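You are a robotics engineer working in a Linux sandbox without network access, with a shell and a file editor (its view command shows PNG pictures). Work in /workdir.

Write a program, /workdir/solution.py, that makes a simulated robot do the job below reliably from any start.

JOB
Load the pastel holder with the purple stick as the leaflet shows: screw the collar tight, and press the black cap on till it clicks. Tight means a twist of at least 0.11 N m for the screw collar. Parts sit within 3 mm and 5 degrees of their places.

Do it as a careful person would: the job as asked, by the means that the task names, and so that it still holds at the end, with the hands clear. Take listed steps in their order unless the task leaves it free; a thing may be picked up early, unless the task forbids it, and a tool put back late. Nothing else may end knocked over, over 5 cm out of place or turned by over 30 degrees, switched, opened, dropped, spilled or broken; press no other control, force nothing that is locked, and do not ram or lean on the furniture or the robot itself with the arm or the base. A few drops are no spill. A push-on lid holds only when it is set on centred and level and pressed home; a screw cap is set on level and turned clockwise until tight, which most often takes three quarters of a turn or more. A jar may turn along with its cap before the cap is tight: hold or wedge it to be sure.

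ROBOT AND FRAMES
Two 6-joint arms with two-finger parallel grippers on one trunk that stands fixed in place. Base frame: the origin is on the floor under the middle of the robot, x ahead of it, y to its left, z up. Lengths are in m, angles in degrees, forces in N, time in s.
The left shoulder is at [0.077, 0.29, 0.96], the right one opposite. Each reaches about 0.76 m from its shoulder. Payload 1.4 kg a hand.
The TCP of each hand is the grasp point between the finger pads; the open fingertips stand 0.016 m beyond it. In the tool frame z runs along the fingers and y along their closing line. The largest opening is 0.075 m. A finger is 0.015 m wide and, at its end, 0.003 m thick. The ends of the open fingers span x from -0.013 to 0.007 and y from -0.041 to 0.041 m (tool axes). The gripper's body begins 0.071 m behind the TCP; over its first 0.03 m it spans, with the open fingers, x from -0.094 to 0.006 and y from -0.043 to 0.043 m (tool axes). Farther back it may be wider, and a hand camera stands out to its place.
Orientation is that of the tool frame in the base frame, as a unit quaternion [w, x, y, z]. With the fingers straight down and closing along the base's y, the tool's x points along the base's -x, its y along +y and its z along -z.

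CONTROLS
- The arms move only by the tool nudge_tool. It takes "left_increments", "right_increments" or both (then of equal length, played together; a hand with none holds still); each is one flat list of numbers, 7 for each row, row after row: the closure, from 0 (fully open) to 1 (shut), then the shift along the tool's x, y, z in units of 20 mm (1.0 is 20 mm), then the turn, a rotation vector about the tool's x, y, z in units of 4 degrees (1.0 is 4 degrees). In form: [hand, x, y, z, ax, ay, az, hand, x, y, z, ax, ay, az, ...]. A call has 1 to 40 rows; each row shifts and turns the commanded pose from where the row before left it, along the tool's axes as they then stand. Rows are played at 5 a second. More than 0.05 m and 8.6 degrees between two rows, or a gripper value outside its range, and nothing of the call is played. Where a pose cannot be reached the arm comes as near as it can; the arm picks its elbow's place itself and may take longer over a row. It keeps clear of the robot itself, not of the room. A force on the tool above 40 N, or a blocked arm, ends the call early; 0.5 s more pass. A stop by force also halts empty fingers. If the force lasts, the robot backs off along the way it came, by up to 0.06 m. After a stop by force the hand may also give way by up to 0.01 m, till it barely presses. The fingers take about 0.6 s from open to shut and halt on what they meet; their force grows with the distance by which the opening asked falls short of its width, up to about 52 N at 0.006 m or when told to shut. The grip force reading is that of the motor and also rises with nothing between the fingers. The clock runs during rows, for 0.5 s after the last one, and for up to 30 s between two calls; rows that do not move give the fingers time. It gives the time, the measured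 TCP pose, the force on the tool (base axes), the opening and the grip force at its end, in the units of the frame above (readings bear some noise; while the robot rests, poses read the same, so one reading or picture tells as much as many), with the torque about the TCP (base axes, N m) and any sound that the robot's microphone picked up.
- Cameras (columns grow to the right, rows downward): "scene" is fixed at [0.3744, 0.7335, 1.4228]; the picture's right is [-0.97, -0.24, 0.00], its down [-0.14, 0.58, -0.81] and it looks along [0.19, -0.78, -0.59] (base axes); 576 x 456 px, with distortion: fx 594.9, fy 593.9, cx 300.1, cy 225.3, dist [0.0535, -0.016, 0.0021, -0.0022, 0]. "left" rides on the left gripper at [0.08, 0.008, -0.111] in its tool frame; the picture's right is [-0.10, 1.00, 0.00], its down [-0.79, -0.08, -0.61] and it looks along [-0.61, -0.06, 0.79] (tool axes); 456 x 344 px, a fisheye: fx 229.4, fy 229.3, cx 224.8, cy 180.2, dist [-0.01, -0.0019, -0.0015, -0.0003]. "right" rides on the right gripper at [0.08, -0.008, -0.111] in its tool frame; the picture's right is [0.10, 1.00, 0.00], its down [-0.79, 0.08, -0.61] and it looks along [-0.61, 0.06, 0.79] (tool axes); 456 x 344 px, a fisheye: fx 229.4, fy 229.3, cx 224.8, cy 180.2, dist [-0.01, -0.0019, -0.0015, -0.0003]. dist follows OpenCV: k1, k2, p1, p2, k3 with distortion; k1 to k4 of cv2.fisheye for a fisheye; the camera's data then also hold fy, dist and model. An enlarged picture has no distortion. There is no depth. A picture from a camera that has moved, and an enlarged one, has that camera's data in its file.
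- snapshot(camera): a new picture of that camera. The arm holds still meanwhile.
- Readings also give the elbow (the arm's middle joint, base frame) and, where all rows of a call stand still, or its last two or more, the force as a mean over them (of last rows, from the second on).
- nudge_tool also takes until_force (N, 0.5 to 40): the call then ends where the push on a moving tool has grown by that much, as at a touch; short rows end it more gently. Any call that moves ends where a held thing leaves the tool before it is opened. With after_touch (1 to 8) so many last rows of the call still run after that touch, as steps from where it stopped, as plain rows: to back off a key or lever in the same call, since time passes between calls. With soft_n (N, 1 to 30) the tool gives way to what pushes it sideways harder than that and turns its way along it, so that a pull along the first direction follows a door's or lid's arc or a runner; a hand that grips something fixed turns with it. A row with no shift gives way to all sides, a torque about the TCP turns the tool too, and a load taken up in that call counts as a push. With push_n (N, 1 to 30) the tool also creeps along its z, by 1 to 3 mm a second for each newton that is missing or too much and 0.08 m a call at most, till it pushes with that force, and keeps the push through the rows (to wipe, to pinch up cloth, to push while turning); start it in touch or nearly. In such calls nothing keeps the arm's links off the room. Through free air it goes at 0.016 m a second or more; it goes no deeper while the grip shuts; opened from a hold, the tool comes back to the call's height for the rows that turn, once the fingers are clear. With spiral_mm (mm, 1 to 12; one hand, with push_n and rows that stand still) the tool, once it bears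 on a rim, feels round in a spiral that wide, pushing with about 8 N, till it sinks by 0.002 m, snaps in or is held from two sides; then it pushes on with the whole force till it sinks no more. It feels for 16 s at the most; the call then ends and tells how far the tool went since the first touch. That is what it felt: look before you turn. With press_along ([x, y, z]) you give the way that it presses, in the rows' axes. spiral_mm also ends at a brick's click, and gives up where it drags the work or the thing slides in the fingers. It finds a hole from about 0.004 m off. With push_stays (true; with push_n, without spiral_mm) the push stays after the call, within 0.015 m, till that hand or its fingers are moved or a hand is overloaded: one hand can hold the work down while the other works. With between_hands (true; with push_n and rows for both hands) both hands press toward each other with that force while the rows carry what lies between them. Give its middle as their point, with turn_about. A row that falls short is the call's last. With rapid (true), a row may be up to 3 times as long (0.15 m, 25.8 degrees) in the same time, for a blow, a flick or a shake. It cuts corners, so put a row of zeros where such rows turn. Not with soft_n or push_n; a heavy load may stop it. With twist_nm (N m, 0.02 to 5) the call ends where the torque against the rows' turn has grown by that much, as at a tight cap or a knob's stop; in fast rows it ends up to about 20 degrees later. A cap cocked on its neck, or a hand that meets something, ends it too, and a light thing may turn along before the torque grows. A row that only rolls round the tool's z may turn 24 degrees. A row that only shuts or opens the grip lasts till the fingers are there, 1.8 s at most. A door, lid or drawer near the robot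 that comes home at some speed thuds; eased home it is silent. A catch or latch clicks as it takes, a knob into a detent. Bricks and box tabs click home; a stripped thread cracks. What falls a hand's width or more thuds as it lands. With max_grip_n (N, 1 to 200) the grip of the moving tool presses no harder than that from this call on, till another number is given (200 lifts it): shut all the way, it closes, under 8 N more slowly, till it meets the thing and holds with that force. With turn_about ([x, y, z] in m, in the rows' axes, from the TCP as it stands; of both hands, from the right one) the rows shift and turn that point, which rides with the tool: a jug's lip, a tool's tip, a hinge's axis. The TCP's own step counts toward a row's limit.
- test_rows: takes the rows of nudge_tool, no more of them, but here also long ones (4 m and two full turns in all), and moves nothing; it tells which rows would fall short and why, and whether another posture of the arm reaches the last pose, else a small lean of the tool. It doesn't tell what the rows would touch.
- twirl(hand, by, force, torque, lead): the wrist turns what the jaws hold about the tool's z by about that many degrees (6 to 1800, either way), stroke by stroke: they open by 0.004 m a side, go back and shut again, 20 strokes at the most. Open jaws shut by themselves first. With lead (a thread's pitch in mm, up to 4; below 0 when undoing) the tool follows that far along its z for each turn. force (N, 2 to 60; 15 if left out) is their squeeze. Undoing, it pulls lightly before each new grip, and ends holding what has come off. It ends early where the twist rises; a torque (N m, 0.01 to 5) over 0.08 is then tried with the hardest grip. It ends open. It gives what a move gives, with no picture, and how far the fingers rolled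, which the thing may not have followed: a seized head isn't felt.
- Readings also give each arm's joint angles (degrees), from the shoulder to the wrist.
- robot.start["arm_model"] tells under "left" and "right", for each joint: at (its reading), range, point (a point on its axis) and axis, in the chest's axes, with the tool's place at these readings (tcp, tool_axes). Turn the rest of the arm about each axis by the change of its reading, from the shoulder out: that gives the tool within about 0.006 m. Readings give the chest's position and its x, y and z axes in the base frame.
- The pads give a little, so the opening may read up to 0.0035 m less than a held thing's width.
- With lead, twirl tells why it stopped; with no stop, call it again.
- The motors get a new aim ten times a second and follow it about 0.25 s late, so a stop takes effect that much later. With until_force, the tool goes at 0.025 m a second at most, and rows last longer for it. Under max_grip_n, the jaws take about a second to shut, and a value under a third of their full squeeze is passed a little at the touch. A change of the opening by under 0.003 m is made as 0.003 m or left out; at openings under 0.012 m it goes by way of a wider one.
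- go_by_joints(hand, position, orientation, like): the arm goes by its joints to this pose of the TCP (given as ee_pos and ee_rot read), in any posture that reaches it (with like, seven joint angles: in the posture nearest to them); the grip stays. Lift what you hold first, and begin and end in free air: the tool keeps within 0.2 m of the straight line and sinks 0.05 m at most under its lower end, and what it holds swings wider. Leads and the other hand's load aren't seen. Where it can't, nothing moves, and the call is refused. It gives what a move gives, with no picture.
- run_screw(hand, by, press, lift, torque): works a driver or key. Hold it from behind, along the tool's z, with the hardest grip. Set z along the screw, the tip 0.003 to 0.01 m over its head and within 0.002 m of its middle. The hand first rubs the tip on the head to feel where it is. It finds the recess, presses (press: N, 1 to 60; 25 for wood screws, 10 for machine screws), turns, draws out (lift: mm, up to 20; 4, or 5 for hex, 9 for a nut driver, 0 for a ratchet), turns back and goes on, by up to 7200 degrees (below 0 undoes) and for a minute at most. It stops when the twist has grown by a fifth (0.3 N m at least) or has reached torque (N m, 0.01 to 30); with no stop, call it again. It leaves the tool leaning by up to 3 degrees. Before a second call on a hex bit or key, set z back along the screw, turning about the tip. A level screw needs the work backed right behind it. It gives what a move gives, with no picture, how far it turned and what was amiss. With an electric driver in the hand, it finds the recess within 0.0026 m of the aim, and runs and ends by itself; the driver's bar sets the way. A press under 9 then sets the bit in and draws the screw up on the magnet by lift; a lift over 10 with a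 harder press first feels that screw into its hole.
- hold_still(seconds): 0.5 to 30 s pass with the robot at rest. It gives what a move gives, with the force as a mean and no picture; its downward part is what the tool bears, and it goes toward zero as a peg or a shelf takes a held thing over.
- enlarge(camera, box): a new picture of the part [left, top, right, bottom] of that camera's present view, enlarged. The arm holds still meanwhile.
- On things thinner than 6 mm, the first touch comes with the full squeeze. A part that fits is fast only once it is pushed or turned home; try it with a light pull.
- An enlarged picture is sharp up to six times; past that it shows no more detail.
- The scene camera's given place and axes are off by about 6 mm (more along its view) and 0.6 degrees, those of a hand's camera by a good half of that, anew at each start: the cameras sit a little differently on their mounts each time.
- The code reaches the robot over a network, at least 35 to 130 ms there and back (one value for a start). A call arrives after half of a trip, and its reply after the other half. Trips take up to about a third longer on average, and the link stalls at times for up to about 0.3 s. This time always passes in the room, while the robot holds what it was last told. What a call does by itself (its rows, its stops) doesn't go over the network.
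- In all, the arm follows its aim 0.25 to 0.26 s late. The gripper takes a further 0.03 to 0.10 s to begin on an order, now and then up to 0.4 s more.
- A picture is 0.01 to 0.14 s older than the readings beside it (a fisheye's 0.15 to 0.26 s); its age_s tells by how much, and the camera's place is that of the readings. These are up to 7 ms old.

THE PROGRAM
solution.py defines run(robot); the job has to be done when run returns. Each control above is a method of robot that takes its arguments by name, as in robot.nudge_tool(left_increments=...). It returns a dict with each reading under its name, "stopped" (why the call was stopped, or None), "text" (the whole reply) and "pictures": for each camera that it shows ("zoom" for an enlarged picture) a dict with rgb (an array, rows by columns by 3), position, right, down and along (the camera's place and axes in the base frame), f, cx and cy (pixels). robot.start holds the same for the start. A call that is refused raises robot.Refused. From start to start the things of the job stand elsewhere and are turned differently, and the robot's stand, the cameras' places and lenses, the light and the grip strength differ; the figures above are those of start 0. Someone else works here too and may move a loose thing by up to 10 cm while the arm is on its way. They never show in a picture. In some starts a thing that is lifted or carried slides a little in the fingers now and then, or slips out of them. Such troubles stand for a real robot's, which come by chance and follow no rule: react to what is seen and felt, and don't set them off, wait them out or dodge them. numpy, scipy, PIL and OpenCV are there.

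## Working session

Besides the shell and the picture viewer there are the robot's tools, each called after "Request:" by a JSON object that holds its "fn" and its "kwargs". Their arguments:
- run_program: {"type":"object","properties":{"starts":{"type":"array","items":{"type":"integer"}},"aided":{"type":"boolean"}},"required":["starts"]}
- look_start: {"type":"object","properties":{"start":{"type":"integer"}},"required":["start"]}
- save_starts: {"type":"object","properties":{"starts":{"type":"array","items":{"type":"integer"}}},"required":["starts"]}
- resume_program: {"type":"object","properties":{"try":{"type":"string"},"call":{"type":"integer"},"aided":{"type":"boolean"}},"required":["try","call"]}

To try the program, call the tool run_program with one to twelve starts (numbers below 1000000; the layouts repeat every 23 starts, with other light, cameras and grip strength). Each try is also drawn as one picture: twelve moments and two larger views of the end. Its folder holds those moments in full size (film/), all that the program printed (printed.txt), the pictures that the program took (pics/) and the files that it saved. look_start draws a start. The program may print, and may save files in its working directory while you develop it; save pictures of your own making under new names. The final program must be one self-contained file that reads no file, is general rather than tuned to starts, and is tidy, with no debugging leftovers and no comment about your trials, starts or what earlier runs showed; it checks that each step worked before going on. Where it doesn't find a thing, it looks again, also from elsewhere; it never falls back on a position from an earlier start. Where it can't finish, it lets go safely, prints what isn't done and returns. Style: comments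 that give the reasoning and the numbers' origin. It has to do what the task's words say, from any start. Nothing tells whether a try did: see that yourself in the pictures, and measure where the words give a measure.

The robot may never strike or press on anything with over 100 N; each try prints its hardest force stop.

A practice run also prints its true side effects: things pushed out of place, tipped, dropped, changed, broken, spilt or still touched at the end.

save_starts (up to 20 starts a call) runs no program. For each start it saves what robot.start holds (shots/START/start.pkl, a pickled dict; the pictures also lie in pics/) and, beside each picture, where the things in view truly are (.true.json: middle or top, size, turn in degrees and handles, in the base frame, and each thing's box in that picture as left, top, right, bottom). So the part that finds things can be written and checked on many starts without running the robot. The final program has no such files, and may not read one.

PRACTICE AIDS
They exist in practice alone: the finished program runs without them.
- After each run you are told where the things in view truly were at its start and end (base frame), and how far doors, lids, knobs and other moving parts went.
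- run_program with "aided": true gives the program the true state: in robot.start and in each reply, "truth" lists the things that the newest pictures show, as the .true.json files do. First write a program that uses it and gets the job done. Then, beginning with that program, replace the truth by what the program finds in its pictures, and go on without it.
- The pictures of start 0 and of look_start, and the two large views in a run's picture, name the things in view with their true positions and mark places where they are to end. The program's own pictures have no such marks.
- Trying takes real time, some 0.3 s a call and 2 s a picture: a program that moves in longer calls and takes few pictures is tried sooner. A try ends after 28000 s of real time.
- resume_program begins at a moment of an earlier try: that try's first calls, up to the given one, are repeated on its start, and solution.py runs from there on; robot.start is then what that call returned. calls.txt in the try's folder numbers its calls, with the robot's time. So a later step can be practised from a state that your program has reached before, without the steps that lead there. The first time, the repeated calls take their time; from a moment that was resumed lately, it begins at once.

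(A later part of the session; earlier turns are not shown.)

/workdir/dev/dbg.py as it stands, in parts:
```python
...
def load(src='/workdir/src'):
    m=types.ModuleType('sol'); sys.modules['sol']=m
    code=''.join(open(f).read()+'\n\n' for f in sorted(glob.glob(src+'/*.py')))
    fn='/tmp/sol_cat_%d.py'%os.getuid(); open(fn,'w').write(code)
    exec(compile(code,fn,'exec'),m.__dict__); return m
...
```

View /workdir/dev/out/mv.png

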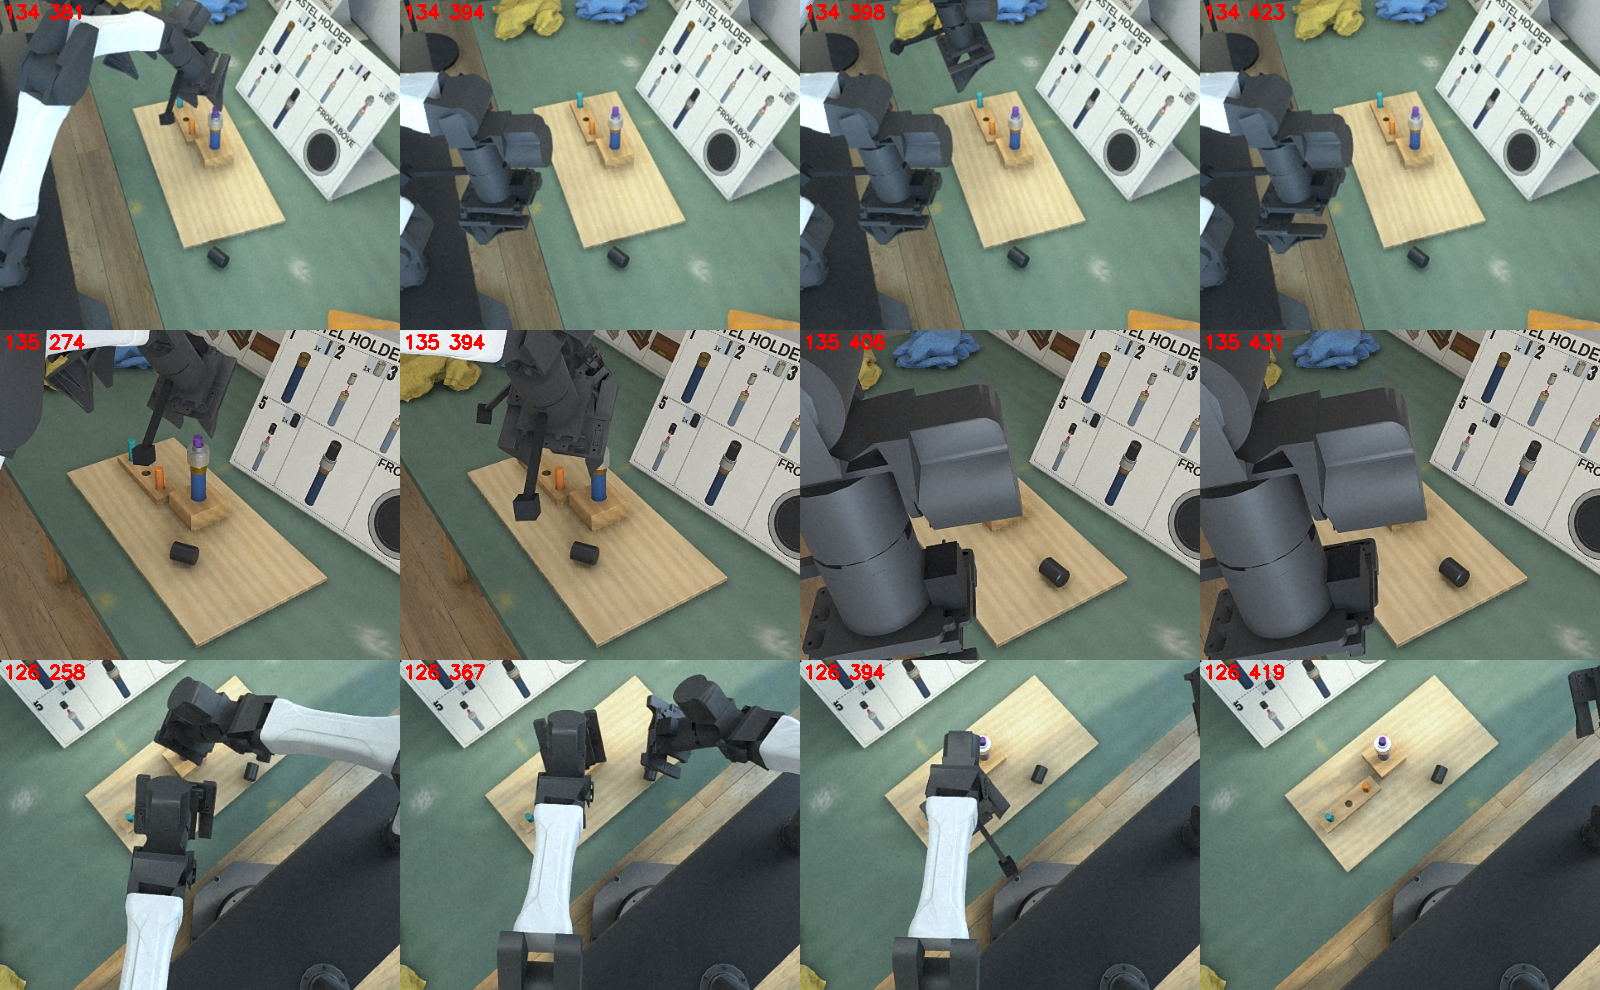

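```bash
cd /workdir; cat > dev/t95.py <<'E'
import glob,cv2,numpy as np
d='052_start134'
ims=[]
for k in ['000','071','089','135','142','197','267','381']:
    im=cv2.imread(f'runs/{d}/pics/{k}_scene.png')[150:420,170:440].copy()
    im=cv2.resize(im,None,fx=1.4,fy=1.4)
    cv2.putText(im,d[-3:]+' '+k,(3,18),0,0.6,(0,0,255),2)
    ims.append(im)
cv2.imwrite('dev/out/mv.png',np.vstack([np.hstack(ims[:4]),np.hstack(ims[4:])]))
E
python3 dev/t95.py; ls runs/052_start134/pics/*.png | sed 's/.*\///;s/.png//' | tr '\n' ' '
```

```text
000_left 000_right 000_scene 001_scene 002_scene 008_zoom 009_left 012_left 017_left 024_zoom 025_right 028_right 032_right 036_scene 040_left 041_scene 042_left 043_left 044_zoom 047_left 048_scene 049_left 050_left 051_zoom 058_right 059_zoom 062_right 063_scene 064_right 065_right 066_zoom 070_right 071_scene 072_right 073_right 074_zoom 077_right 078_zoom 082_right 083_zoom 087_right 088_zoom 089_scene 093_right 094_zoom 096_zoom 108_right 112_left 113_zoom 114_zoom 116_zoom 117_zoom 121_zoom 122_zoom 132_left 133_zoom 134_zoom 135_scene 141_left 142_scene 143_left 144_left 145_zoom 147_zoom 159_left 162_right 163_zoom 164_zoom 166_zoom 167_zoom 177_zoom 178_zoom 182_zoom 183_zoom 194_right 195_zoom 196_zoom 197_scene 203_right 204_zoom 206_zoom 219_right 223_left 224_zoom 225_zoom 227_zoom 228_zoom 234_zoom 235_zoom 241_zoom 242_zoom 252_zoom 253_zoom 264_left 265_zoom 266_zoom 267_scene 272_right 276_right 355_right 378_left 379_zoom 380_zoom 381_scene 387_right 388_zoom 394_scene 397_left 398_scene 399_left 400_left 403_left 404_scene 405_left 406_left 409_left 414_right 417_right 420_right 423_scene 426_right 427_zoom 430_right 431_zoom 435_right 436_zoom 438_zoom 449_right 452_left 453_zoom 454_zoom 456_zoom 457_zoom 463_zoom 464_zoom 467_zoom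 468_zoom 477_right 480_left 481_zoom 482_zoom 483_scene 488_right 
```

View /workdir/dev/out/mv.png

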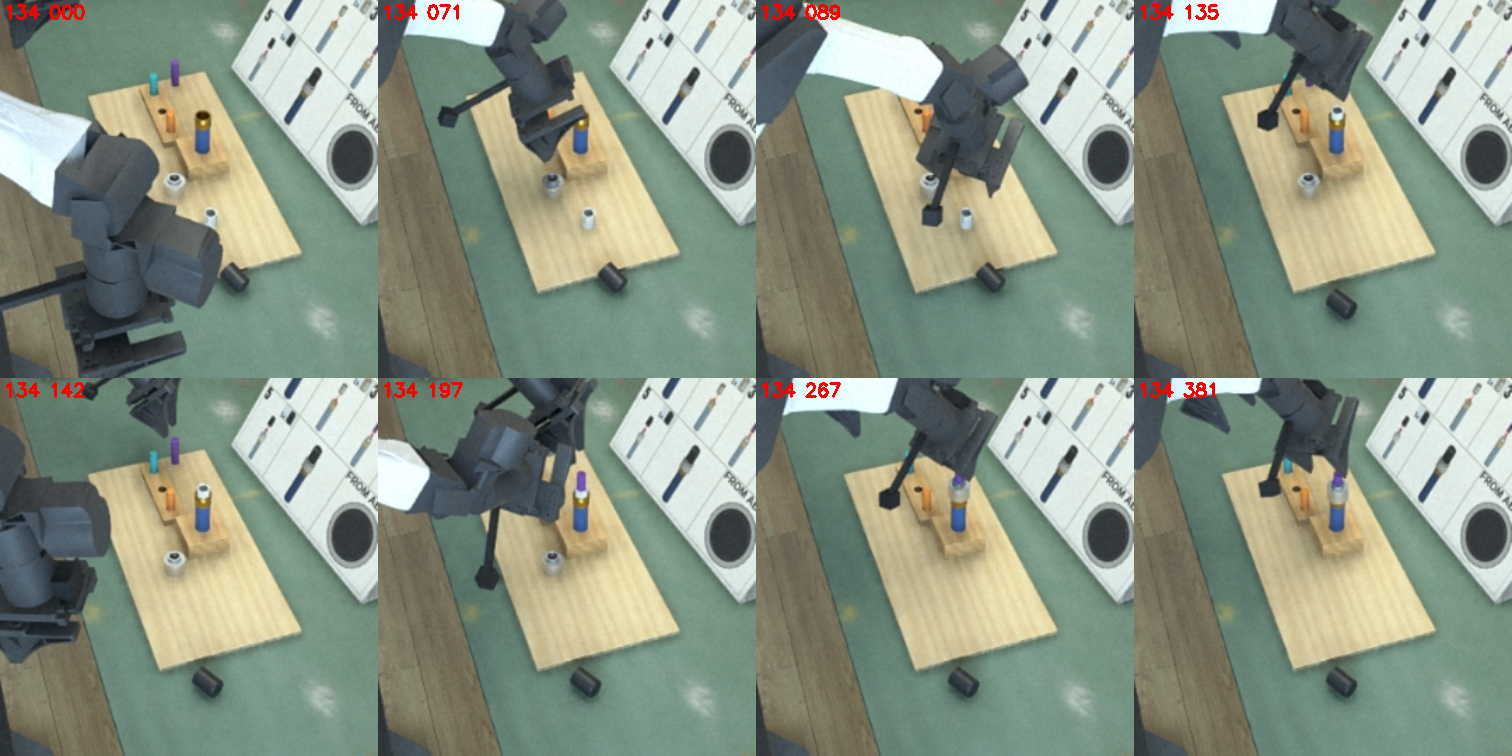

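```bash
cd /workdir; cat > dev/t96.py <<'E'
import glob,cv2,json,numpy as np
d='runs/052_start134/pics/'
ims=[]
for k in ['093_right','096_zoom','108_right','112_left']:
    j=json.load(open(d+k+'.json'))
    print(k,np.round(j['position'],3),np.round(j['along'],2))
    im=cv2.imread(d+k+'.png'); im=cv2.resize(im,(456,344))
    cv2.putText(im,k,(3,18),0,0.6,(0,0,255),2); ims.append(im)
cv2.imwrite('dev/out/mv.png',np.vstack([np.hstack(ims[:2]),np.hstack(ims[2:])]))
E
python3 dev/t96.py; ls runs/052_start134/film; sed -n 84,112p runs/052_start134/calls.txt | tr '\n' ';'
```

```text
093_right [ 0.341 -0.208  0.855] [ 0.94  0.23 -0.24]
096_zoom [ 0.348 -0.206  0.842] [ 0.95  0.22 -0.24]
108_right [ 0.405 -0.117  0.946] [ 0.82  0.53 -0.22]
112_left [0.374 0.177 0.92 ] [ 0.49 -0.86 -0.11]
00_0s.png
01_27s.png
02_67s.png
03_108s.png
04_154s.png
05_225s.png
06_306s.png
07_454s.png
08_534s.png
09_602s.png
10_674s.png
11_759s.png
84 117.5 s nudge_tool;85 119.4 s nudge_tool;86 120.6 s nudge_tool;87 122.6 s nudge_tool;88 123.7 s nudge_tool;89 126.5 s nudge_tool;90 128.9 s nudge_tool;91 132.3 s nudge_tool;92 133.1 s go_by_joints;93 133.2 s snapshot;94 137.9 s nudge_tool;95 138.7 s go_by_joints;96 138.7 s snapshot;97 138.8 s enlarge;98 138.9 s enlarge;99 141.9 s nudge_tool;100 141.9 s enlarge;101 142.0 s enlarge;102 144.8 s nudge_tool;103 145.9 s nudge_tool;104 146.0 s enlarge;105 146.1 s enlarge;106 149.2 s nudge_tool;107 150.3 s nudge_tool;108 151.9 s nudge_tool;109 153.1 s nudge_tool;110 154.1 s nudge_tool;111 156.6 s nudge_tool;112 159.0 s nudge_tool;
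```

View /workdir/dev/out/mv.png

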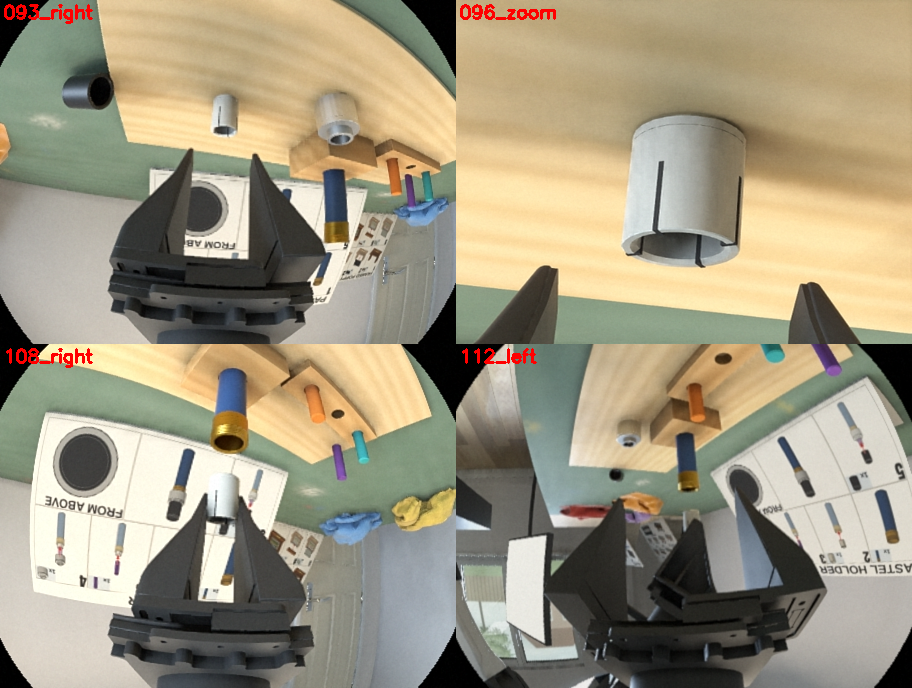

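Request:
{"fn": "run_program", "kwargs": {"starts": [5001,5002,5003,5004,5005,5006,5007,5008,5009,5010,5011,5012]}}

```text
start 5001: the program ran to its end; ended at 784 s after 425 calls; force stops 0; side effects: none; picture: runs/054_start5001/film.png
truly, at the start (base frame, m): collet middle [0.46, -0.165, 0.762], turned -171.0 degrees; purple pastel stick middle [0.413, 0.162, 0.775], turned -116.0 degrees; screw collar middle [0.441, 0.011, 0.763], turned -137.0 degrees; holder cap middle [0.585, -0.097, 0.762], turned 167.0 degrees; orange pastel stick middle [0.487, 0.125, 0.775], turned -90.0 degrees; teal pastel stick middle [0.487, 0.225, 0.775], turned -90.0 degrees; holder barrel middle [0.517, 0.05, 0.8], turned -90.0 degrees; loading board middle [0.487, 0.05, 0.76], turned -90.0 degrees
truly, at the end (base frame, m): screw collar middle [0.517, 0.05, 0.861], turned 28.0 degrees; holder cap middle [0.517, 0.05, 0.887], turned -41.0 degrees; teal pastel stick middle [0.487, 0.225, 0.775], turned -90.0 degrees; orange pastel stick middle [0.487, 0.125, 0.775], turned -90.0 degrees; red duster middle [0.469, -0.653, 0.754], its own corners [[0.552, -0.592, 0.741], [0.549, -0.706, 0.741], [0.478, -0.767, 0.741], [0.348, -0.623, 0.741]], 42% lying open

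start 5002: the program ran to its end; ended at 757 s after 434 calls; force stops 0; side effects: none; picture: runs/054_start5002/film.png
truly, at the start (base frame, m): collet middle [0.381, -0.238, 0.762], turned -153.0 degrees; purple pastel stick middle [0.529, 0.009, 0.775], turned -112.0 degrees; screw collar middle [0.457, -0.308, 0.763], turned -38.0 degrees; holder cap middle [0.345, -0.192, 0.762], turned 120.0 degrees; holder barrel middle [0.467, -0.1, 0.8], turned -90.0 degrees; teal pastel stick middle [0.437, 0.075, 0.775], turned -90.0 degrees; yellow painting shirt middle [0.421, 0.535, 0.764], its own corners (two of the hem, then the upper outer ends) [[0.397, 0.562, 0.741], [0.384, 0.514, 0.742], [0.446, 0.444, 0.741], [0.326, 0.613, 0.743]], the middle of its top edge [0.424, 0.576, 0.741], 25% lying open; loading board middle [0.437, -0.1, 0.76], turned -90.0 degrees; orange pastel stick middle [0.437, -0.025, 0.775], turned -90.0 degrees
truly, at the end (base frame, m): screw collar middle [0.467, -0.1, 0.861], turned 151.0 degrees; holder cap middle [0.467, -0.1, 0.887], turned -135.0 degrees; yellow painting shirt middle [0.421, 0.535, 0.764], its own corners (two of the hem, then the upper outer ends) [[0.397, 0.562, 0.741], [0.384, 0.514, 0.742], [0.446, 0.444, 0.741], [0.326, 0.613, 0.743]], the middle of its top edge [0.424, 0.576, 0.741], 25% lying open; holder barrel middle [0.467, -0.1, 0.8], turned 71.0 degrees; teal pastel stick middle [0.438, 0.075, 0.775], turned -90.0 degrees; loading board middle [0.438, -0.1, 0.76], turned -90.0 degrees

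start 5003: the program ran to its end; ended at 727 s after 399 calls; force stops 0; side effects: none; picture: runs/054_start5003/film.png
truly, at the start (base frame, m): collet middle [0.583, 0.004, 0.762], turned -36.0 degrees; purple pastel stick middle [0.444, 0.212, 0.775], turned 69.0 degrees; screw collar middle [0.388, -0.079, 0.763], turned 125.0 degrees; holder cap middle [0.434, 0.018, 0.762], turned -133.0 degrees; teal pastel stick middle [0.487, 0.225, 0.775], turned -90.0 degrees; orange pastel stick middle [0.487, 0.125, 0.775], turned -90.0 degrees; holder barrel middle [0.517, 0.05, 0.8], turned -90.0 degrees; loading board middle [0.487, 0.05, 0.76], turned -90.0 degrees
truly, at the end (base frame, m): screw collar middle [0.517, 0.05, 0.861], turned -76.0 degrees; holder cap middle [0.517, 0.05, 0.887], turned 167.0 degrees; teal pastel stick middle [0.487, 0.225, 0.775], turned -90.0 degrees

start 5004: the program ran to its end; ended at 802 s after 452 calls; force stops 0; side effects: none; picture: runs/054_start5004/film.png
truly, at the start (base frame, m): collet middle [0.455, -0.039, 0.762], turned -80.0 degrees; purple pastel stick middle [0.564, 0.183, 0.775], turned 88.0 degrees; screw collar middle [0.572, -0.063, 0.763], turned 164.0 degrees; holder cap middle [0.46, -0.175, 0.754], turned 62.0 degrees; orange pastel stick middle [0.487, 0.175, 0.775], turned -90.0 degrees; holder barrel middle [0.517, 0.1, 0.8], turned -90.0 degrees; loading board middle [0.487, 0.1, 0.76], turned -90.0 degrees; teal pastel stick middle [0.487, 0.275, 0.775], turned -90.0 degrees
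truly, at the end (base frame, m): screw collar middle [0.517, 0.1, 0.861], turned -34.0 degrees; holder cap middle [0.517, 0.1, 0.887], turned 53.0 degrees; teal pastel stick middle [0.488, 0.275, 0.775], turned -90.0 degrees; orange pastel stick middle [0.488, 0.175, 0.775], turned -90.0 degrees; red duster middle [0.469, -0.603, 0.754], its own corners [[0.552, -0.542, 0.741], [0.548, -0.656, 0.741], [0.478, -0.717, 0.741], [0.348, -0.573, 0.741]], 42% lying open

start 5005: the program ran to its end; ended at 955 s after 546 calls; force stops 0; side effects: none; picture: runs/054_start5005/film.png
truly, at the start (base frame, m): collet middle [0.43, -0.055, 0.762], turned -12.0 degrees; purple pastel stick middle [0.396, 0.158, 0.775], turned 178.0 degrees; screw collar middle [0.332, -0.131, 0.763], turned 66.0 degrees; holder cap middle [0.546, 0.026, 0.762], turned 149.0 degrees; orange pastel stick middle [0.437, 0.125, 0.775], turned -90.0 degrees; holder barrel middle [0.467, 0.05, 0.8], turned -90.0 degrees; loading board middle [0.437, 0.05, 0.76], turned -90.0 degrees; teal pastel stick middle [0.437, 0.225, 0.775], turned -90.0 degrees
truly, at the end (base frame, m): screw collar middle [0.467, 0.05, 0.861], turned -121.0 degrees; holder cap middle [0.467, 0.05, 0.887], turned -166.0 degrees; teal pastel stick middle [0.437, 0.226, 0.775], turned -90.0 degrees; orange pastel stick middle [0.437, 0.126, 0.775], turned -90.0 degrees; red duster middle [0.419, -0.653, 0.754], its own corners [[0.502, -0.592, 0.741], [0.499, -0.706, 0.741], [0.428, -0.767, 0.741], [0.298, -0.623, 0.741]], 42% lying open; holder barrel middle [0.467, 0.05, 0.8], turned 52.0 degrees

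start 5006: the program ran to its end; ended at 669 s after 394 calls; force stops 0; side effects: none; picture: runs/054_start5006/film.png
truly, at the start (base frame, m): collet middle [0.556, -0.129, 0.762], turned -23.0 degrees; purple pastel stick middle [0.416, 0.071, 0.775], turned 81.0 degrees; screw collar middle [0.47, -0.3, 0.755], turned 111.0 degrees; holder cap middle [0.397, -0.244, 0.762], turned -45.0 degrees; orange pastel stick middle [0.487, 0.025, 0.775], turned -90.0 degrees; teal pastel stick middle [0.487, 0.125, 0.775], turned -90.0 degrees; holder barrel middle [0.517, -0.05, 0.8], turned -90.0 degrees; loading board middle [0.487, -0.05, 0.76], turned -90.0 degrees
truly, at the end (base frame, m): screw collar middle [0.518, -0.05, 0.861], turned -104.0 degrees; holder cap middle [0.518, -0.05, 0.887], turned -159.0 degrees; yellow painting shirt middle [0.472, 0.585, 0.764], its own corners (two of the hem, then the upper outer ends) [[0.447, 0.612, 0.741], [0.434, 0.564, 0.742], [0.496, 0.494, 0.741], [0.377, 0.663, 0.743]], the middle of its top edge [0.474, 0.626, 0.741], 25% lying open; teal pastel stick middle [0.487, 0.126, 0.775], turned -90.0 degrees

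start 5007: the program ran to its end; ended at 900 s after 517 calls; force stops 0; side effects: none; picture: runs/054_start5007/film.png
truly, at the start (base frame, m): collet middle [0.512, -0.093, 0.762], turned -23.0 degrees; purple pastel stick middle [0.467, 0.202, 0.775], turned -96.0 degrees; screw collar middle [0.369, -0.134, 0.76], turned -141.0 degrees; holder cap middle [0.522, 0.099, 0.762], turned 100.0 degrees; orange pastel stick middle [0.437, 0.175, 0.775], turned -90.0 degrees; holder barrel middle [0.467, 0.1, 0.8], turned -90.0 degrees; loading board middle [0.437, 0.1, 0.76], turned -90.0 degrees; teal pastel stick middle [0.437, 0.275, 0.775], turned -90.0 degrees
truly, at the end (base frame, m): screw collar middle [0.467, 0.101, 0.861], turned 104.0 degrees; holder cap middle [0.467, 0.101, 0.887], turned -121.0 degrees; teal pastel stick middle [0.437, 0.275, 0.775], turned -90.0 degrees; orange pastel stick middle [0.437, 0.175, 0.775], turned -90.0 degrees; red duster middle [0.419, -0.603, 0.754], its own corners [[0.502, -0.542, 0.741], [0.498, -0.656, 0.741], [0.428, -0.717, 0.741], [0.298, -0.573, 0.741]], 42% lying open; holder barrel middle [0.467, 0.101, 0.8], turned 69.0 degrees; loading board middle [0.437, 0.1, 0.76], turned -90.0 degrees
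the left arm was stopped (stopped in row 4 (left hand): the held thing left the tool; the commanded pose is now the measured one), at [ 0.36  -0.046  0.784]
the collar is no longer where it was

start 5008: the program ran to its end; ended at 705 s after 404 calls; force stops 0; side effects: none; picture: runs/054_start5008/film.png
truly, at the start (base frame, m): collet middle [0.576, -0.084, 0.762], turned -4.0 degrees; purple pastel stick middle [0.535, 0.207, 0.775], turned 34.0 degrees; screw collar middle [0.405, -0.229, 0.761], turned -43.0 degrees; holder cap middle [0.433, -0.149, 0.762], turned -136.0 degrees; teal pastel stick middle [0.487, 0.175, 0.775], turned -90.0 degrees; orange pastel stick middle [0.487, 0.075, 0.775], turned -90.0 degrees; holder barrel middle [0.517, 0.0, 0.8], turned -90.0 degrees; loading board middle [0.487, 0.0, 0.76], turned -90.0 degrees
truly, at the end (base frame, m): screw collar middle [0.517, 0.0, 0.861], turned -161.0 degrees; holder cap middle [0.517, 0.0, 0.887], turned 136.0 degrees; teal pastel stick middle [0.488, 0.175, 0.775], turned -90.0 degrees; yellow painting shirt middle [0.472, 0.635, 0.764], its own corners (two of the hem, then the upper outer ends) [[0.447, 0.662, 0.741], [0.434, 0.614, 0.742], [0.496, 0.544, 0.741], [0.377, 0.713, 0.743]], the middle of its top edge [0.474, 0.676, 0.741], 25% lying open

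start 5009: the program ran to its end; ended at 730 s after 431 calls; force stops 0; side effects: none; picture: runs/054_start5009/film.png
truly, at the start (base frame, m): collet middle [0.466, -0.212, 0.762], turned 32.0 degrees; purple pastel stick middle [0.463, 0.063, 0.775], turned -141.0 degrees; screw collar middle [0.525, -0.223, 0.763], turned 85.0 degrees; holder cap middle [0.517, -0.087, 0.762], turned 100.0 degrees; orange pastel stick middle [0.537, 0.025, 0.775], turned -90.0 degrees; teal pastel stick middle [0.537, 0.125, 0.775], turned -90.0 degrees; holder barrel middle [0.567, -0.05, 0.8], turned -90.0 degrees; loading board middle [0.537, -0.05, 0.76], turned -90.0 degrees
truly, at the end (base frame, m): screw collar middle [0.568, -0.05, 0.861], turned -45.0 degrees; holder cap middle [0.568, -0.05, 0.887], turned -137.0 degrees

start 5010: the program ran to its end; ended at 1749 s after 1060 calls; force stops 0; side effects: ph collar on the floor; picture: runs/054_start5010/film.png
truly, at the start (base frame, m): collet middle [0.486, -0.178, 0.762], turned 38.0 degrees; purple pastel stick middle [0.534, 0.15, 0.775], turned 59.0 degrees; screw collar middle [0.455, -0.096, 0.763], turned 101.0 degrees; holder cap middle [0.484, -0.289, 0.757], turned -128.0 degrees; orange pastel stick middle [0.487, 0.025, 0.775], turned -90.0 degrees; teal pastel stick middle [0.487, 0.125, 0.775], turned -90.0 degrees; holder barrel middle [0.517, -0.05, 0.8], turned -90.0 degrees; loading board middle [0.487, -0.05, 0.76], turned -90.0 degrees
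truly, at the end (base frame, m): collet middle [0.517, -0.05, 0.851], turned 50.0 degrees; purple pastel stick middle [0.517, -0.05, 0.867], turned 60.0 degrees; holder cap middle [0.426, -0.321, 0.754], turned 29.0 degrees; yellow painting shirt middle [0.472, 0.585, 0.764], its own corners (two of the hem, then the upper outer ends) [[0.447, 0.612, 0.741], [0.434, 0.564, 0.742], [0.496, 0.494, 0.741], [0.377, 0.663, 0.743]], the middle of its top edge [0.474, 0.626, 0.741], 25% lying open; teal pastel stick middle [0.487, 0.125, 0.775], turned -90.0 degrees
the right arm was stopped (stopped in row 9 (right hand): the held thing left the tool; the commanded pose is now the measured one), at [ 0.515 -0.047  0.95 ]
the collar is nowhere to be seen
the collar is nowhere to be seen
Not done, as the collar is nowhere to be seen: screwing the collar on tight, pressing the cap on

start 5011: the program ran to its end; ended at 868 s after 528 calls; force stops 0; side effects: none; picture: runs/054_start5011/film.png
truly, at the start (base frame, m): collet middle [0.478, -0.012, 0.762], turned -74.0 degrees; purple pastel stick middle [0.571, 0.211, 0.775], turned -126.0 degrees; screw collar middle [0.556, -0.229, 0.761], turned 74.0 degrees; holder cap middle [0.489, -0.084, 0.762], turned -40.0 degrees; orange pastel stick middle [0.537, 0.075, 0.775], turned -90.0 degrees; teal pastel stick middle [0.537, 0.175, 0.775], turned -90.0 degrees; holder barrel middle [0.567, 0.0, 0.8], turned -90.0 degrees; loading board middle [0.537, 0.0, 0.76], turned -90.0 degrees
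truly, at the end (base frame, m): screw collar middle [0.568, 0.001, 0.861], turned 69.0 degrees; holder cap middle [0.568, 0.001, 0.887], turned 149.0 degrees; teal pastel stick middle [0.537, 0.176, 0.775], turned -90.0 degrees

start 5012: the program ran to its end; ended at 833 s after 473 calls; force stops 0; side effects: none; picture: runs/054_start5012/film.png
truly, at the start (base frame, m): collet middle [0.553, -0.121, 0.762], turned -45.0 degrees; purple pastel stick middle [0.508, 0.164, 0.775], turned 144.0 degrees; screw collar middle [0.522, -0.21, 0.763], turned 84.0 degrees; holder cap middle [0.407, -0.103, 0.754], turned 143.0 degrees; orange pastel stick middle [0.537, 0.075, 0.775], turned -90.0 degrees; teal pastel stick middle [0.537, 0.175, 0.775], turned -90.0 degrees; holder barrel middle [0.567, 0.0, 0.8], turned -90.0 degrees; loading board middle [0.537, 0.0, 0.76], turned -90.0 degrees
truly, at the end (base frame, m): screw collar middle [0.567, 0.0, 0.861], turned -88.0 degrees; holder cap middle [0.567, 0.0, 0.887], turned -75.0 degrees
the right arm was stopped (stopped in row 9 (right hand): the held thing left the tool; the commanded pose is now the measured one), at [ 0.403 -0.087  0.807]
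```

```bash
cd /workdir; ls runs/054_start5010/pics/*.png | sed 's/.*\///;s/.png//' | head -110 | tr '\n' ' '; echo; sed -n 175,240p runs/054_start5010/calls.txt | tr '\n' ';'
```

```text
000_left 000_right 000_scene 001_scene 002_scene 008_zoom 009_left 012_left 016_left 023_zoom 024_right 027_right 031_right 035_scene 039_left 040_zoom 044_left 045_scene 046_left 047_left 048_zoom 056_right 057_zoom 061_right 062_scene 063_scene 064_right 065_right 066_zoom 070_right 071_scene 072_scene 073_right 074_right 075_zoom 079_right 080_zoom 084_right 085_zoom 089_right 090_zoom 091_scene 094_right 095_zoom 098_zoom 1000_right 1001_zoom 1004_right 1005_zoom 1011_left 1012_zoom 1015_left 1016_zoom 1019_left 1020_zoom 1023_left 1024_zoom 1027_left 1030_left 1033_left 1038_right 1041_right 1044_right 1047_scene 1051_left 1052_zoom 1056_left 1057_zoom 1062_right 1063_zoom 1066_right 1067_zoom 1070_right 1071_zoom 1074_right 1075_zoom 1080_left 1081_zoom 1084_left 1085_zoom 1088_left 1089_zoom 1092_left 1093_zoom 1096_left 1097_zoom 1101_left 1102_zoom 1107_right 1108_zoom 1111_right 1112_zoom 112_right 116_left 117_zoom 118_zoom 120_zoom 121_zoom 125_zoom 126_zoom 136_left 137_zoom 138_zoom 139_scene 145_left 146_zoom 148_zoom 161_left 165_right 166_zoom 
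175 256.0 s snapshot;176 256.1 s enlarge;177 257.9 s nudge_tool;178 258.0 s enlarge;179 259.9 s nudge_tool;180 261.9 s nudge_tool;181 263.2 s nudge_tool;182 265.2 s nudge_tool;183 266.4 s nudge_tool;184 268.3 s nudge_tool;185 269.5 s nudge_tool;186 272.2 s nudge_tool;187 274.6 s nudge_tool;188 278.4 s nudge_tool;189 279.6 s nudge_tool;190 280.8 s nudge_tool;191 283.5 s nudge_tool;192 288.2 s nudge_tool;193 289.0 s go_by_joints;194 290.2 s nudge_tool;195 294.8 s nudge_tool;196 295.6 s go_by_joints;197 295.7 s snapshot;198 300.5 s nudge_tool;199 301.4 s go_by_joints;200 302.6 s nudge_tool;201 302.7 s snapshot;202 302.9 s enlarge;203 303.0 s enlarge;204 308.5 s nudge_tool;205 309.3 s go_by_joints;206 312.4 s nudge_tool;207 313.3 s go_by_joints;208 313.4 s snapshot;209 317.8 s nudge_tool;210 318.6 s go_by_joints;211 318.8 s snapshot;212 318.9 s enlarge;213 319.0 s enlarge;214 320.0 s snapshot;215 324.7 s nudge_tool;216 325.6 s go_by_joints;217 329.1 s nudge_tool;218 329.9 s go_by_joints;219 330.0 s snapshot;220 332.7 s nudge_tool;221 333.6 s go_by_joints;222 333.7 s snapshot;223 336.6 s nudge_tool;224 337.4 s go_by_joints;225 337.6 s snapshot;226 342.9 s nudge_tool;227 343.7 s go_by_joints;228 348.0 s nudge_tool;229 348.9 s go_by_joints;230 349.0 s snapshot;231 351.7 s nudge_tool;232 352.5 s go_by_joints;233 352.7 s snapshot;234 355.8 s nudge_tool;235 356.6 s go_by_joints;236 356.7 s snapshot;237 361.3 s nudge_tool;238 362.1 s go_by_joints;239 362.2 s snapshot;240 362.4 s snapshot;
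```

View /workdir/runs/054_start5010/film.png

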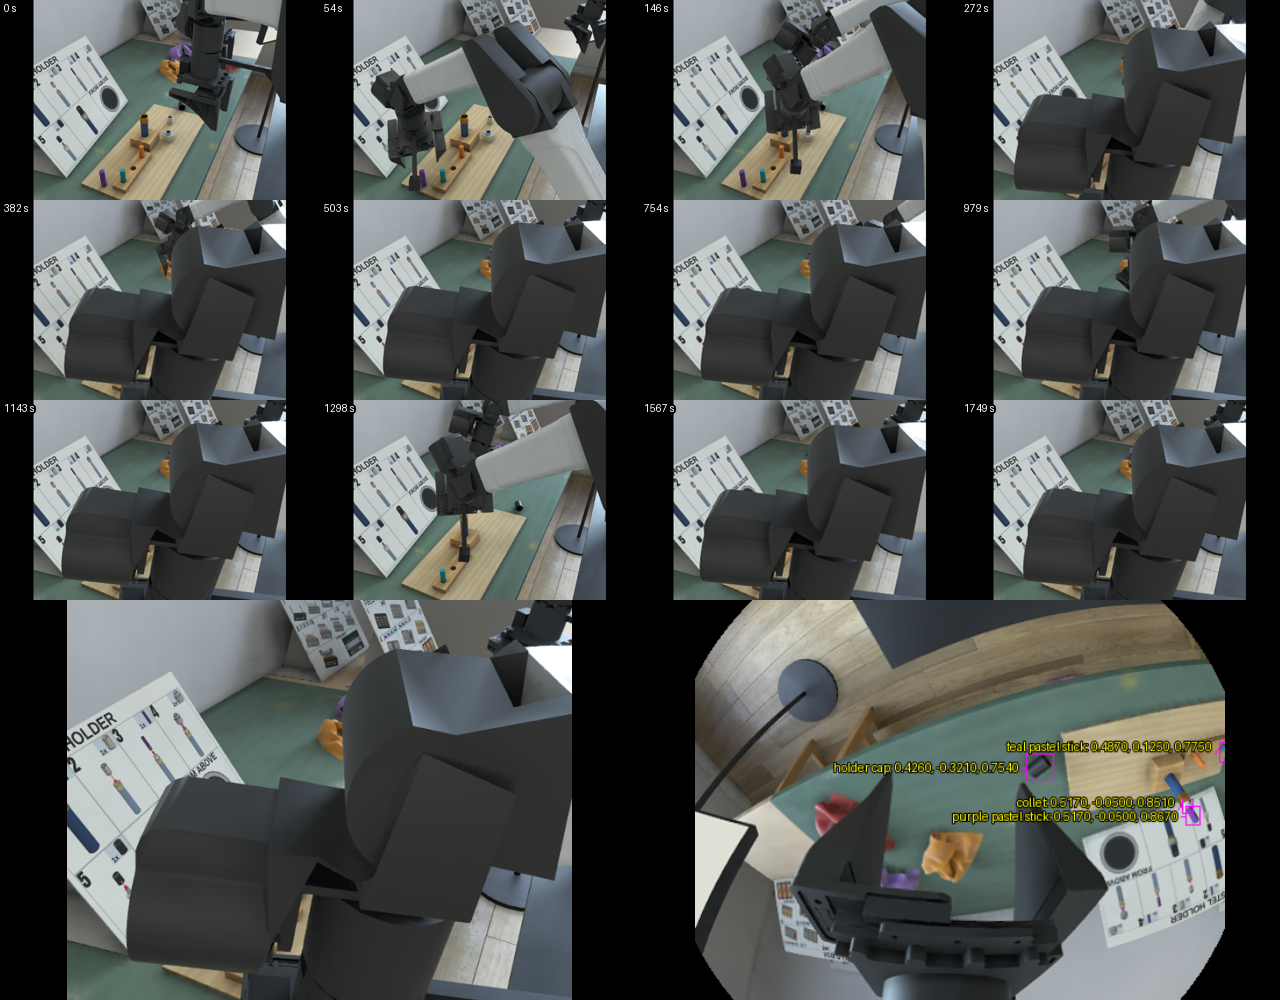

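```bash
cd /workdir; ls runs/054_start5010/pics/*.png | sed 's/.*\///;s/.png//' | sort -n | awk -F_ '$1>175 && $1<260' | tr '\n' ' '; echo; sed -n 140,176p runs/054_start5010/calls.txt | tr '\n' ';'; echo; sed -n 240,300p runs/054_start5010/calls.txt | tr '\n' ';' | cut -c1-1800; cat dev/sol_full.py | head -60
```

```text
182_zoom 183_zoom 194_right 195_zoom 196_zoom 197_scene 202_right 203_zoom 206_zoom 227_right 231_left 232_zoom 233_zoom 239_right 242_left 243_zoom 244_zoom 245_scene 250_left 253_left 257_left 
140 209.4 s nudge_tool;141 209.5 s snapshot;142 209.7 s enlarge;143 209.8 s enlarge;144 212.4 s nudge_tool;145 213.6 s nudge_tool;146 215.7 s nudge_tool;147 216.9 s nudge_tool;148 217.0 s enlarge;149 217.2 s enlarge;150 219.6 s nudge_tool;151 220.8 s nudge_tool;152 222.9 s nudge_tool;153 224.1 s nudge_tool;154 226.2 s nudge_tool;155 227.4 s nudge_tool;156 227.5 s enlarge;157 227.7 s enlarge;158 230.5 s nudge_tool;159 231.8 s nudge_tool;160 233.0 s nudge_tool;161 235.6 s nudge_tool;162 236.9 s nudge_tool;163 237.7 s nudge_tool;164 240.3 s nudge_tool;165 242.3 s nudge_tool;166 243.1 s go_by_joints;167 243.2 s snapshot;168 243.4 s enlarge;169 243.5 s enlarge;170 244.3 s snapshot;171 251.4 s nudge_tool;172 252.3 s go_by_joints;173 255.0 s nudge_tool;174 255.9 s go_by_joints;175 256.0 s snapshot;176 256.1 s enlarge;
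240 362.4 s snapshot;241 362.5 s snapshot;242 362.7 s snapshot;243 368.4 s nudge_tool;244 369.2 s go_by_joints;245 369.4 s snapshot;246 369.5 s enlarge;247 373.0 s nudge_tool;248 373.9 s go_by_joints;249 374.0 s snapshot;250 374.1 s enlarge;251 381.5 s nudge_tool;252 382.3 s go_by_joints;253 382.4 s snapshot;254 382.6 s enlarge;255 386.1 s nudge_tool;256 386.9 s go_by_joints;257 387.1 s snapshot;258 387.2 s enlarge;259 394.1 s nudge_tool;260 394.9 s go_by_joints;261 395.1 s snapshot;262 395.2 s enlarge;263 398.9 s nudge_tool;264 399.8 s go_by_joints;265 399.9 s snapshot;266 400.1 s enlarge;267 405.6 s nudge_tool;268 406.4 s go_by_joints;269 406.5 s snapshot;270 406.7 s enlarge;271 410.0 s nudge_tool;272 410.9 s go_by_joints;273 411.0 s snapshot;274 411.1 s enlarge;275 417.0 s nudge_tool;276 417.9 s go_by_joints;277 421.4 s nudge_tool;278 422.2 s go_by_joints;279 422.3 s snapshot;280 422.5 s enlarge;281 426.6 s nudge_tool;282 427.5 s go_by_joints;283 427.6 s snapshot;284 427.8 s enlarge;285 433.6 s nudge_tool;286 434.5 s go_by_joints;287 434.6 s snapshot;288 434.8 s enlarge;289 438.3 s nudge_tool;290 439.1 s go_by_joints;291 439.2 s snapshot;292 439.4 s enlarge;293 445.7 s nudge_tool;294 446.6 s go_by_joints;295 446.7 s snapshot;296 446.9 s enlarge;297 450.4 s nudge_tool;298 451.2 s go_by_joints;299 451.4 s snapshot;300 451.5 s enlarge;
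import sys; sys.path.insert(0,'/workdir/dev')
from full import *
def run(robot): go(robot)
```

```bash
cd /workdir; cat dev/t40.py | head -70; echo ------; cat dev/full.py | head -90
cat > dev/t96.py <<'E'
import glob,cv2,json,numpy as np
d='runs/054_start5010/pics/'
ims=[]
for k in ['202_right','206_zoom','227_right','231_left']:
    j=json.load(open(d+k+'.json'))
    print(k,np.round(j['position'],3),np.round(j['along'],2))
    im=cv2.imread(d+k+'.png'); im=cv2.resize(im,(456,344))
    cv2.putText(im,k,(3,18),0,0.6,(0,0,255),2); ims.append(im)
cv2.imwrite('dev/out/mv.png',np.vstack([np.hstack(ims[:2]),np.hstack(ims[2:])]))
E
python3 dev/t96.py
```

```text
from sv import *
from t20 import R
POSES=undump('/workdir/dev/poses.pkl')
def job(k):
    fn='/tmp/job%d.pkl'%k
    if not os.path.exists(fn):
        b,w,z,at,tr=survey(k); from t28 import fixtures
        V=list(w.values()); dump((b,find_border(V,b,fixtures(b),paper,.09,.3)[1],find_border(V,b,fixtures(b),mat,-.3,-.115)[1],at),fn)
    b,L,E,at=undump(fn); from t20 import truth
    c=truth(k)['loading board']['centre']; D=pose(np.eye(3),[c[0],c[1],BOARD_Z])@inverse(b)
    j=Job(R(k)); j.rig.board=D@b; j.leaflet=D@L; j.edge=D@E; tr=truth(k)
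    for s in PARTS:
        axis=UP if s is STICK or tr[NAMES[s]]['tilt']==0 else POSES[k,s.name].moved(D).axis*(-1 if (k,s)==(8,COLLET) else 1)
        if tr[NAMES[s]]['tilt']==90: axis=unit(flat(axis))
        j.loose[s]=standing(s,np.array(tr[NAMES[s]]['centre']),axis)
        if tr[NAMES[s]]['tilt'] in (0,90): j.loose[s]=resting(s,j.loose[s].at,axis,j.floors(j.loose[s].at,0)[0])
    return j
def lean(g):
    i=inverse(g); return ('END' if abs(g[2,1])>.7 else '%+.0f h%.0f d%.0f'%(np.degrees(np.arctan2(-g[2,0],-g[2,2])),apply(g,np.array([0,0,-(g[:2,3]@g[:2,2])/max(g[:2,2]@g[:2,2],1e-9)]))[2]*1e3,-(g[:2,3]@g[:2,2])/max(g[:2,2]@g[:2,2],1e-9)*1e3))
def sim(j,k):
    out=['%2d: '%k]
    def step(shape,may):
        t=time.time(); cost,arm,g1,g2,rest=j.plan(j.loose[shape],may)
        out[0]+='%s %.1f %s%s%s (%.0fs) '%(shape.name[-6:],cost,arm.hand[0],lean(g1),(' RELAY'+str((rest.axis*10).round().astype(int))) if rest else '',time.time()-t)
        if rest is None or not np.isfinite(cost): return False
        j.loose[shape]=rest; return True
    j.shift=lambda s,m: (step(s,m),out.__setitem__(0,out[0]+'EARLY| '))
    j.make_room()
    for shape in PARTS:
        for n in range(3):
            if not step(shape,True): break
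        del j.loose[shape]; j.seated[shape]=SEATS[shape]; out[0]+='| '
    print(out[0],flush=True)
if __name__=='__main__':
  for k in map(int,sys.argv[1:]): sim(job(k),k)
------
from dbg import *
def instrument(spy):
    S.print=lambda *a: (spy.p('PRINT',*a,*([traceback.format_exc()] if isinstance(a[0],(ValueError,IndexError)) else [])),print(*[str(x)[:110] for x in a]))
    def shown(s): spy.show('collet','purple','collar','cap','barrel','board')
    def loose(s): spy.p('   LOOSE',fmt(s.loose),fmt(s.strength))
    trace(spy,S.Job,['fit','plan','take','lay','insert','screw','tighten','sweep','press_cap','fasten','sits','seat_of','inspect','search','confirm','recover','gauge','lay_aside','make_room','track_board'],
          {**{k:shown for k in('sits','seat_of','search','press_cap')},'inspect':loose})
    trace(spy,S.Arm,['sink','miss']); trace(spy,S.Rig,['board_shift'])
    lc=S.locate_camera
    def locate(view,edges,step,*a,**k):
        T0,C=view.T.copy(),view.cov; r=lc(view,edges,step,*a,**k); f=twist_between(T0,view.T)
        spy.p('  CAL',view.camera,step.__name__,r[1],r[2],'chi %.1f'%(f@np.linalg.solve(C,f)),f[:3]*1e3,f[3:]/DEG); return r
    S.locate_camera=locate
    pass; hook_fits(spy)
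    rec=S.recognise
    def recognise(views,shapes,point,reach,floors,others):
        spy.k+=1; dump(([slim(v) for v in views],shapes,point,reach,floors,others,dict(spy.truth)),'rec%03d.pkl'%spy.k)
        r=rec(views,shapes,point,reach,floors,others); spy.p('  REC',spy.k,fmt(r))
        cv2.imwrite('rec%03d.jpg'%spy.k,np.hstack([cv2.resize(draw(v,[r[2]]),(560,560)) for v in views])); return r
    S.recognise=recognise
    uv=S.upright_vote
    def vote(views,part):
        r=uv(views,part); spy.p('  vote %.1f'%r); return r
    S.upright_vote=vote
    rf=S.Room.refit
    def refit(view,part):
        spy.k+=1; dump((slim(view),part,dict(spy.truth)),'ref%03d.pkl'%spy.k); r=rf(view,part); cv2.imwrite('ref%03d.jpg'%spy.k,draw(view,[r])); spy.p('  REFIT',spy.k,fmt(r),fmt(evidence([view],r))); return r
    S.Room.refit=staticmethod(refit)
    per=S.Job.persist
    def persist(self,step,*a):
        ck(self,step.__name__+''.join('_'+x.name.split()[-1] for x in a)); return per(self,step,*a)
    S.Job.persist=persist
def go(robot):
    spy=Spy(robot); instrument(spy)
    try: S.run(spy)
    except Exception: spy.p(traceback.format_exc()); print(traceback.format_exc()[-300:])
    spy.p('END')
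def resume(robot,fn,steps):
    spy,j=unck(robot,fn); instrument(spy); j.rig.reply=robot.start
    try:
        for n,*a in steps: j.persist(getattr(j,n),*a)
        j.recover()
    except Exception: spy.p(traceback.format_exc()); print(traceback.format_exc()[-300:])
    spy.p('END')
202_right [ 0.327 -0.168  0.848] [ 0.81  0.53 -0.23]
206_zoom [ 0.331 -0.167  0.833] [ 0.82  0.53 -0.23]
227_right [ 0.373 -0.186  0.956] [ 0.66  0.71 -0.25]
231_left [0.322 0.139 0.932] [ 0.67 -0.73  0.15]
```

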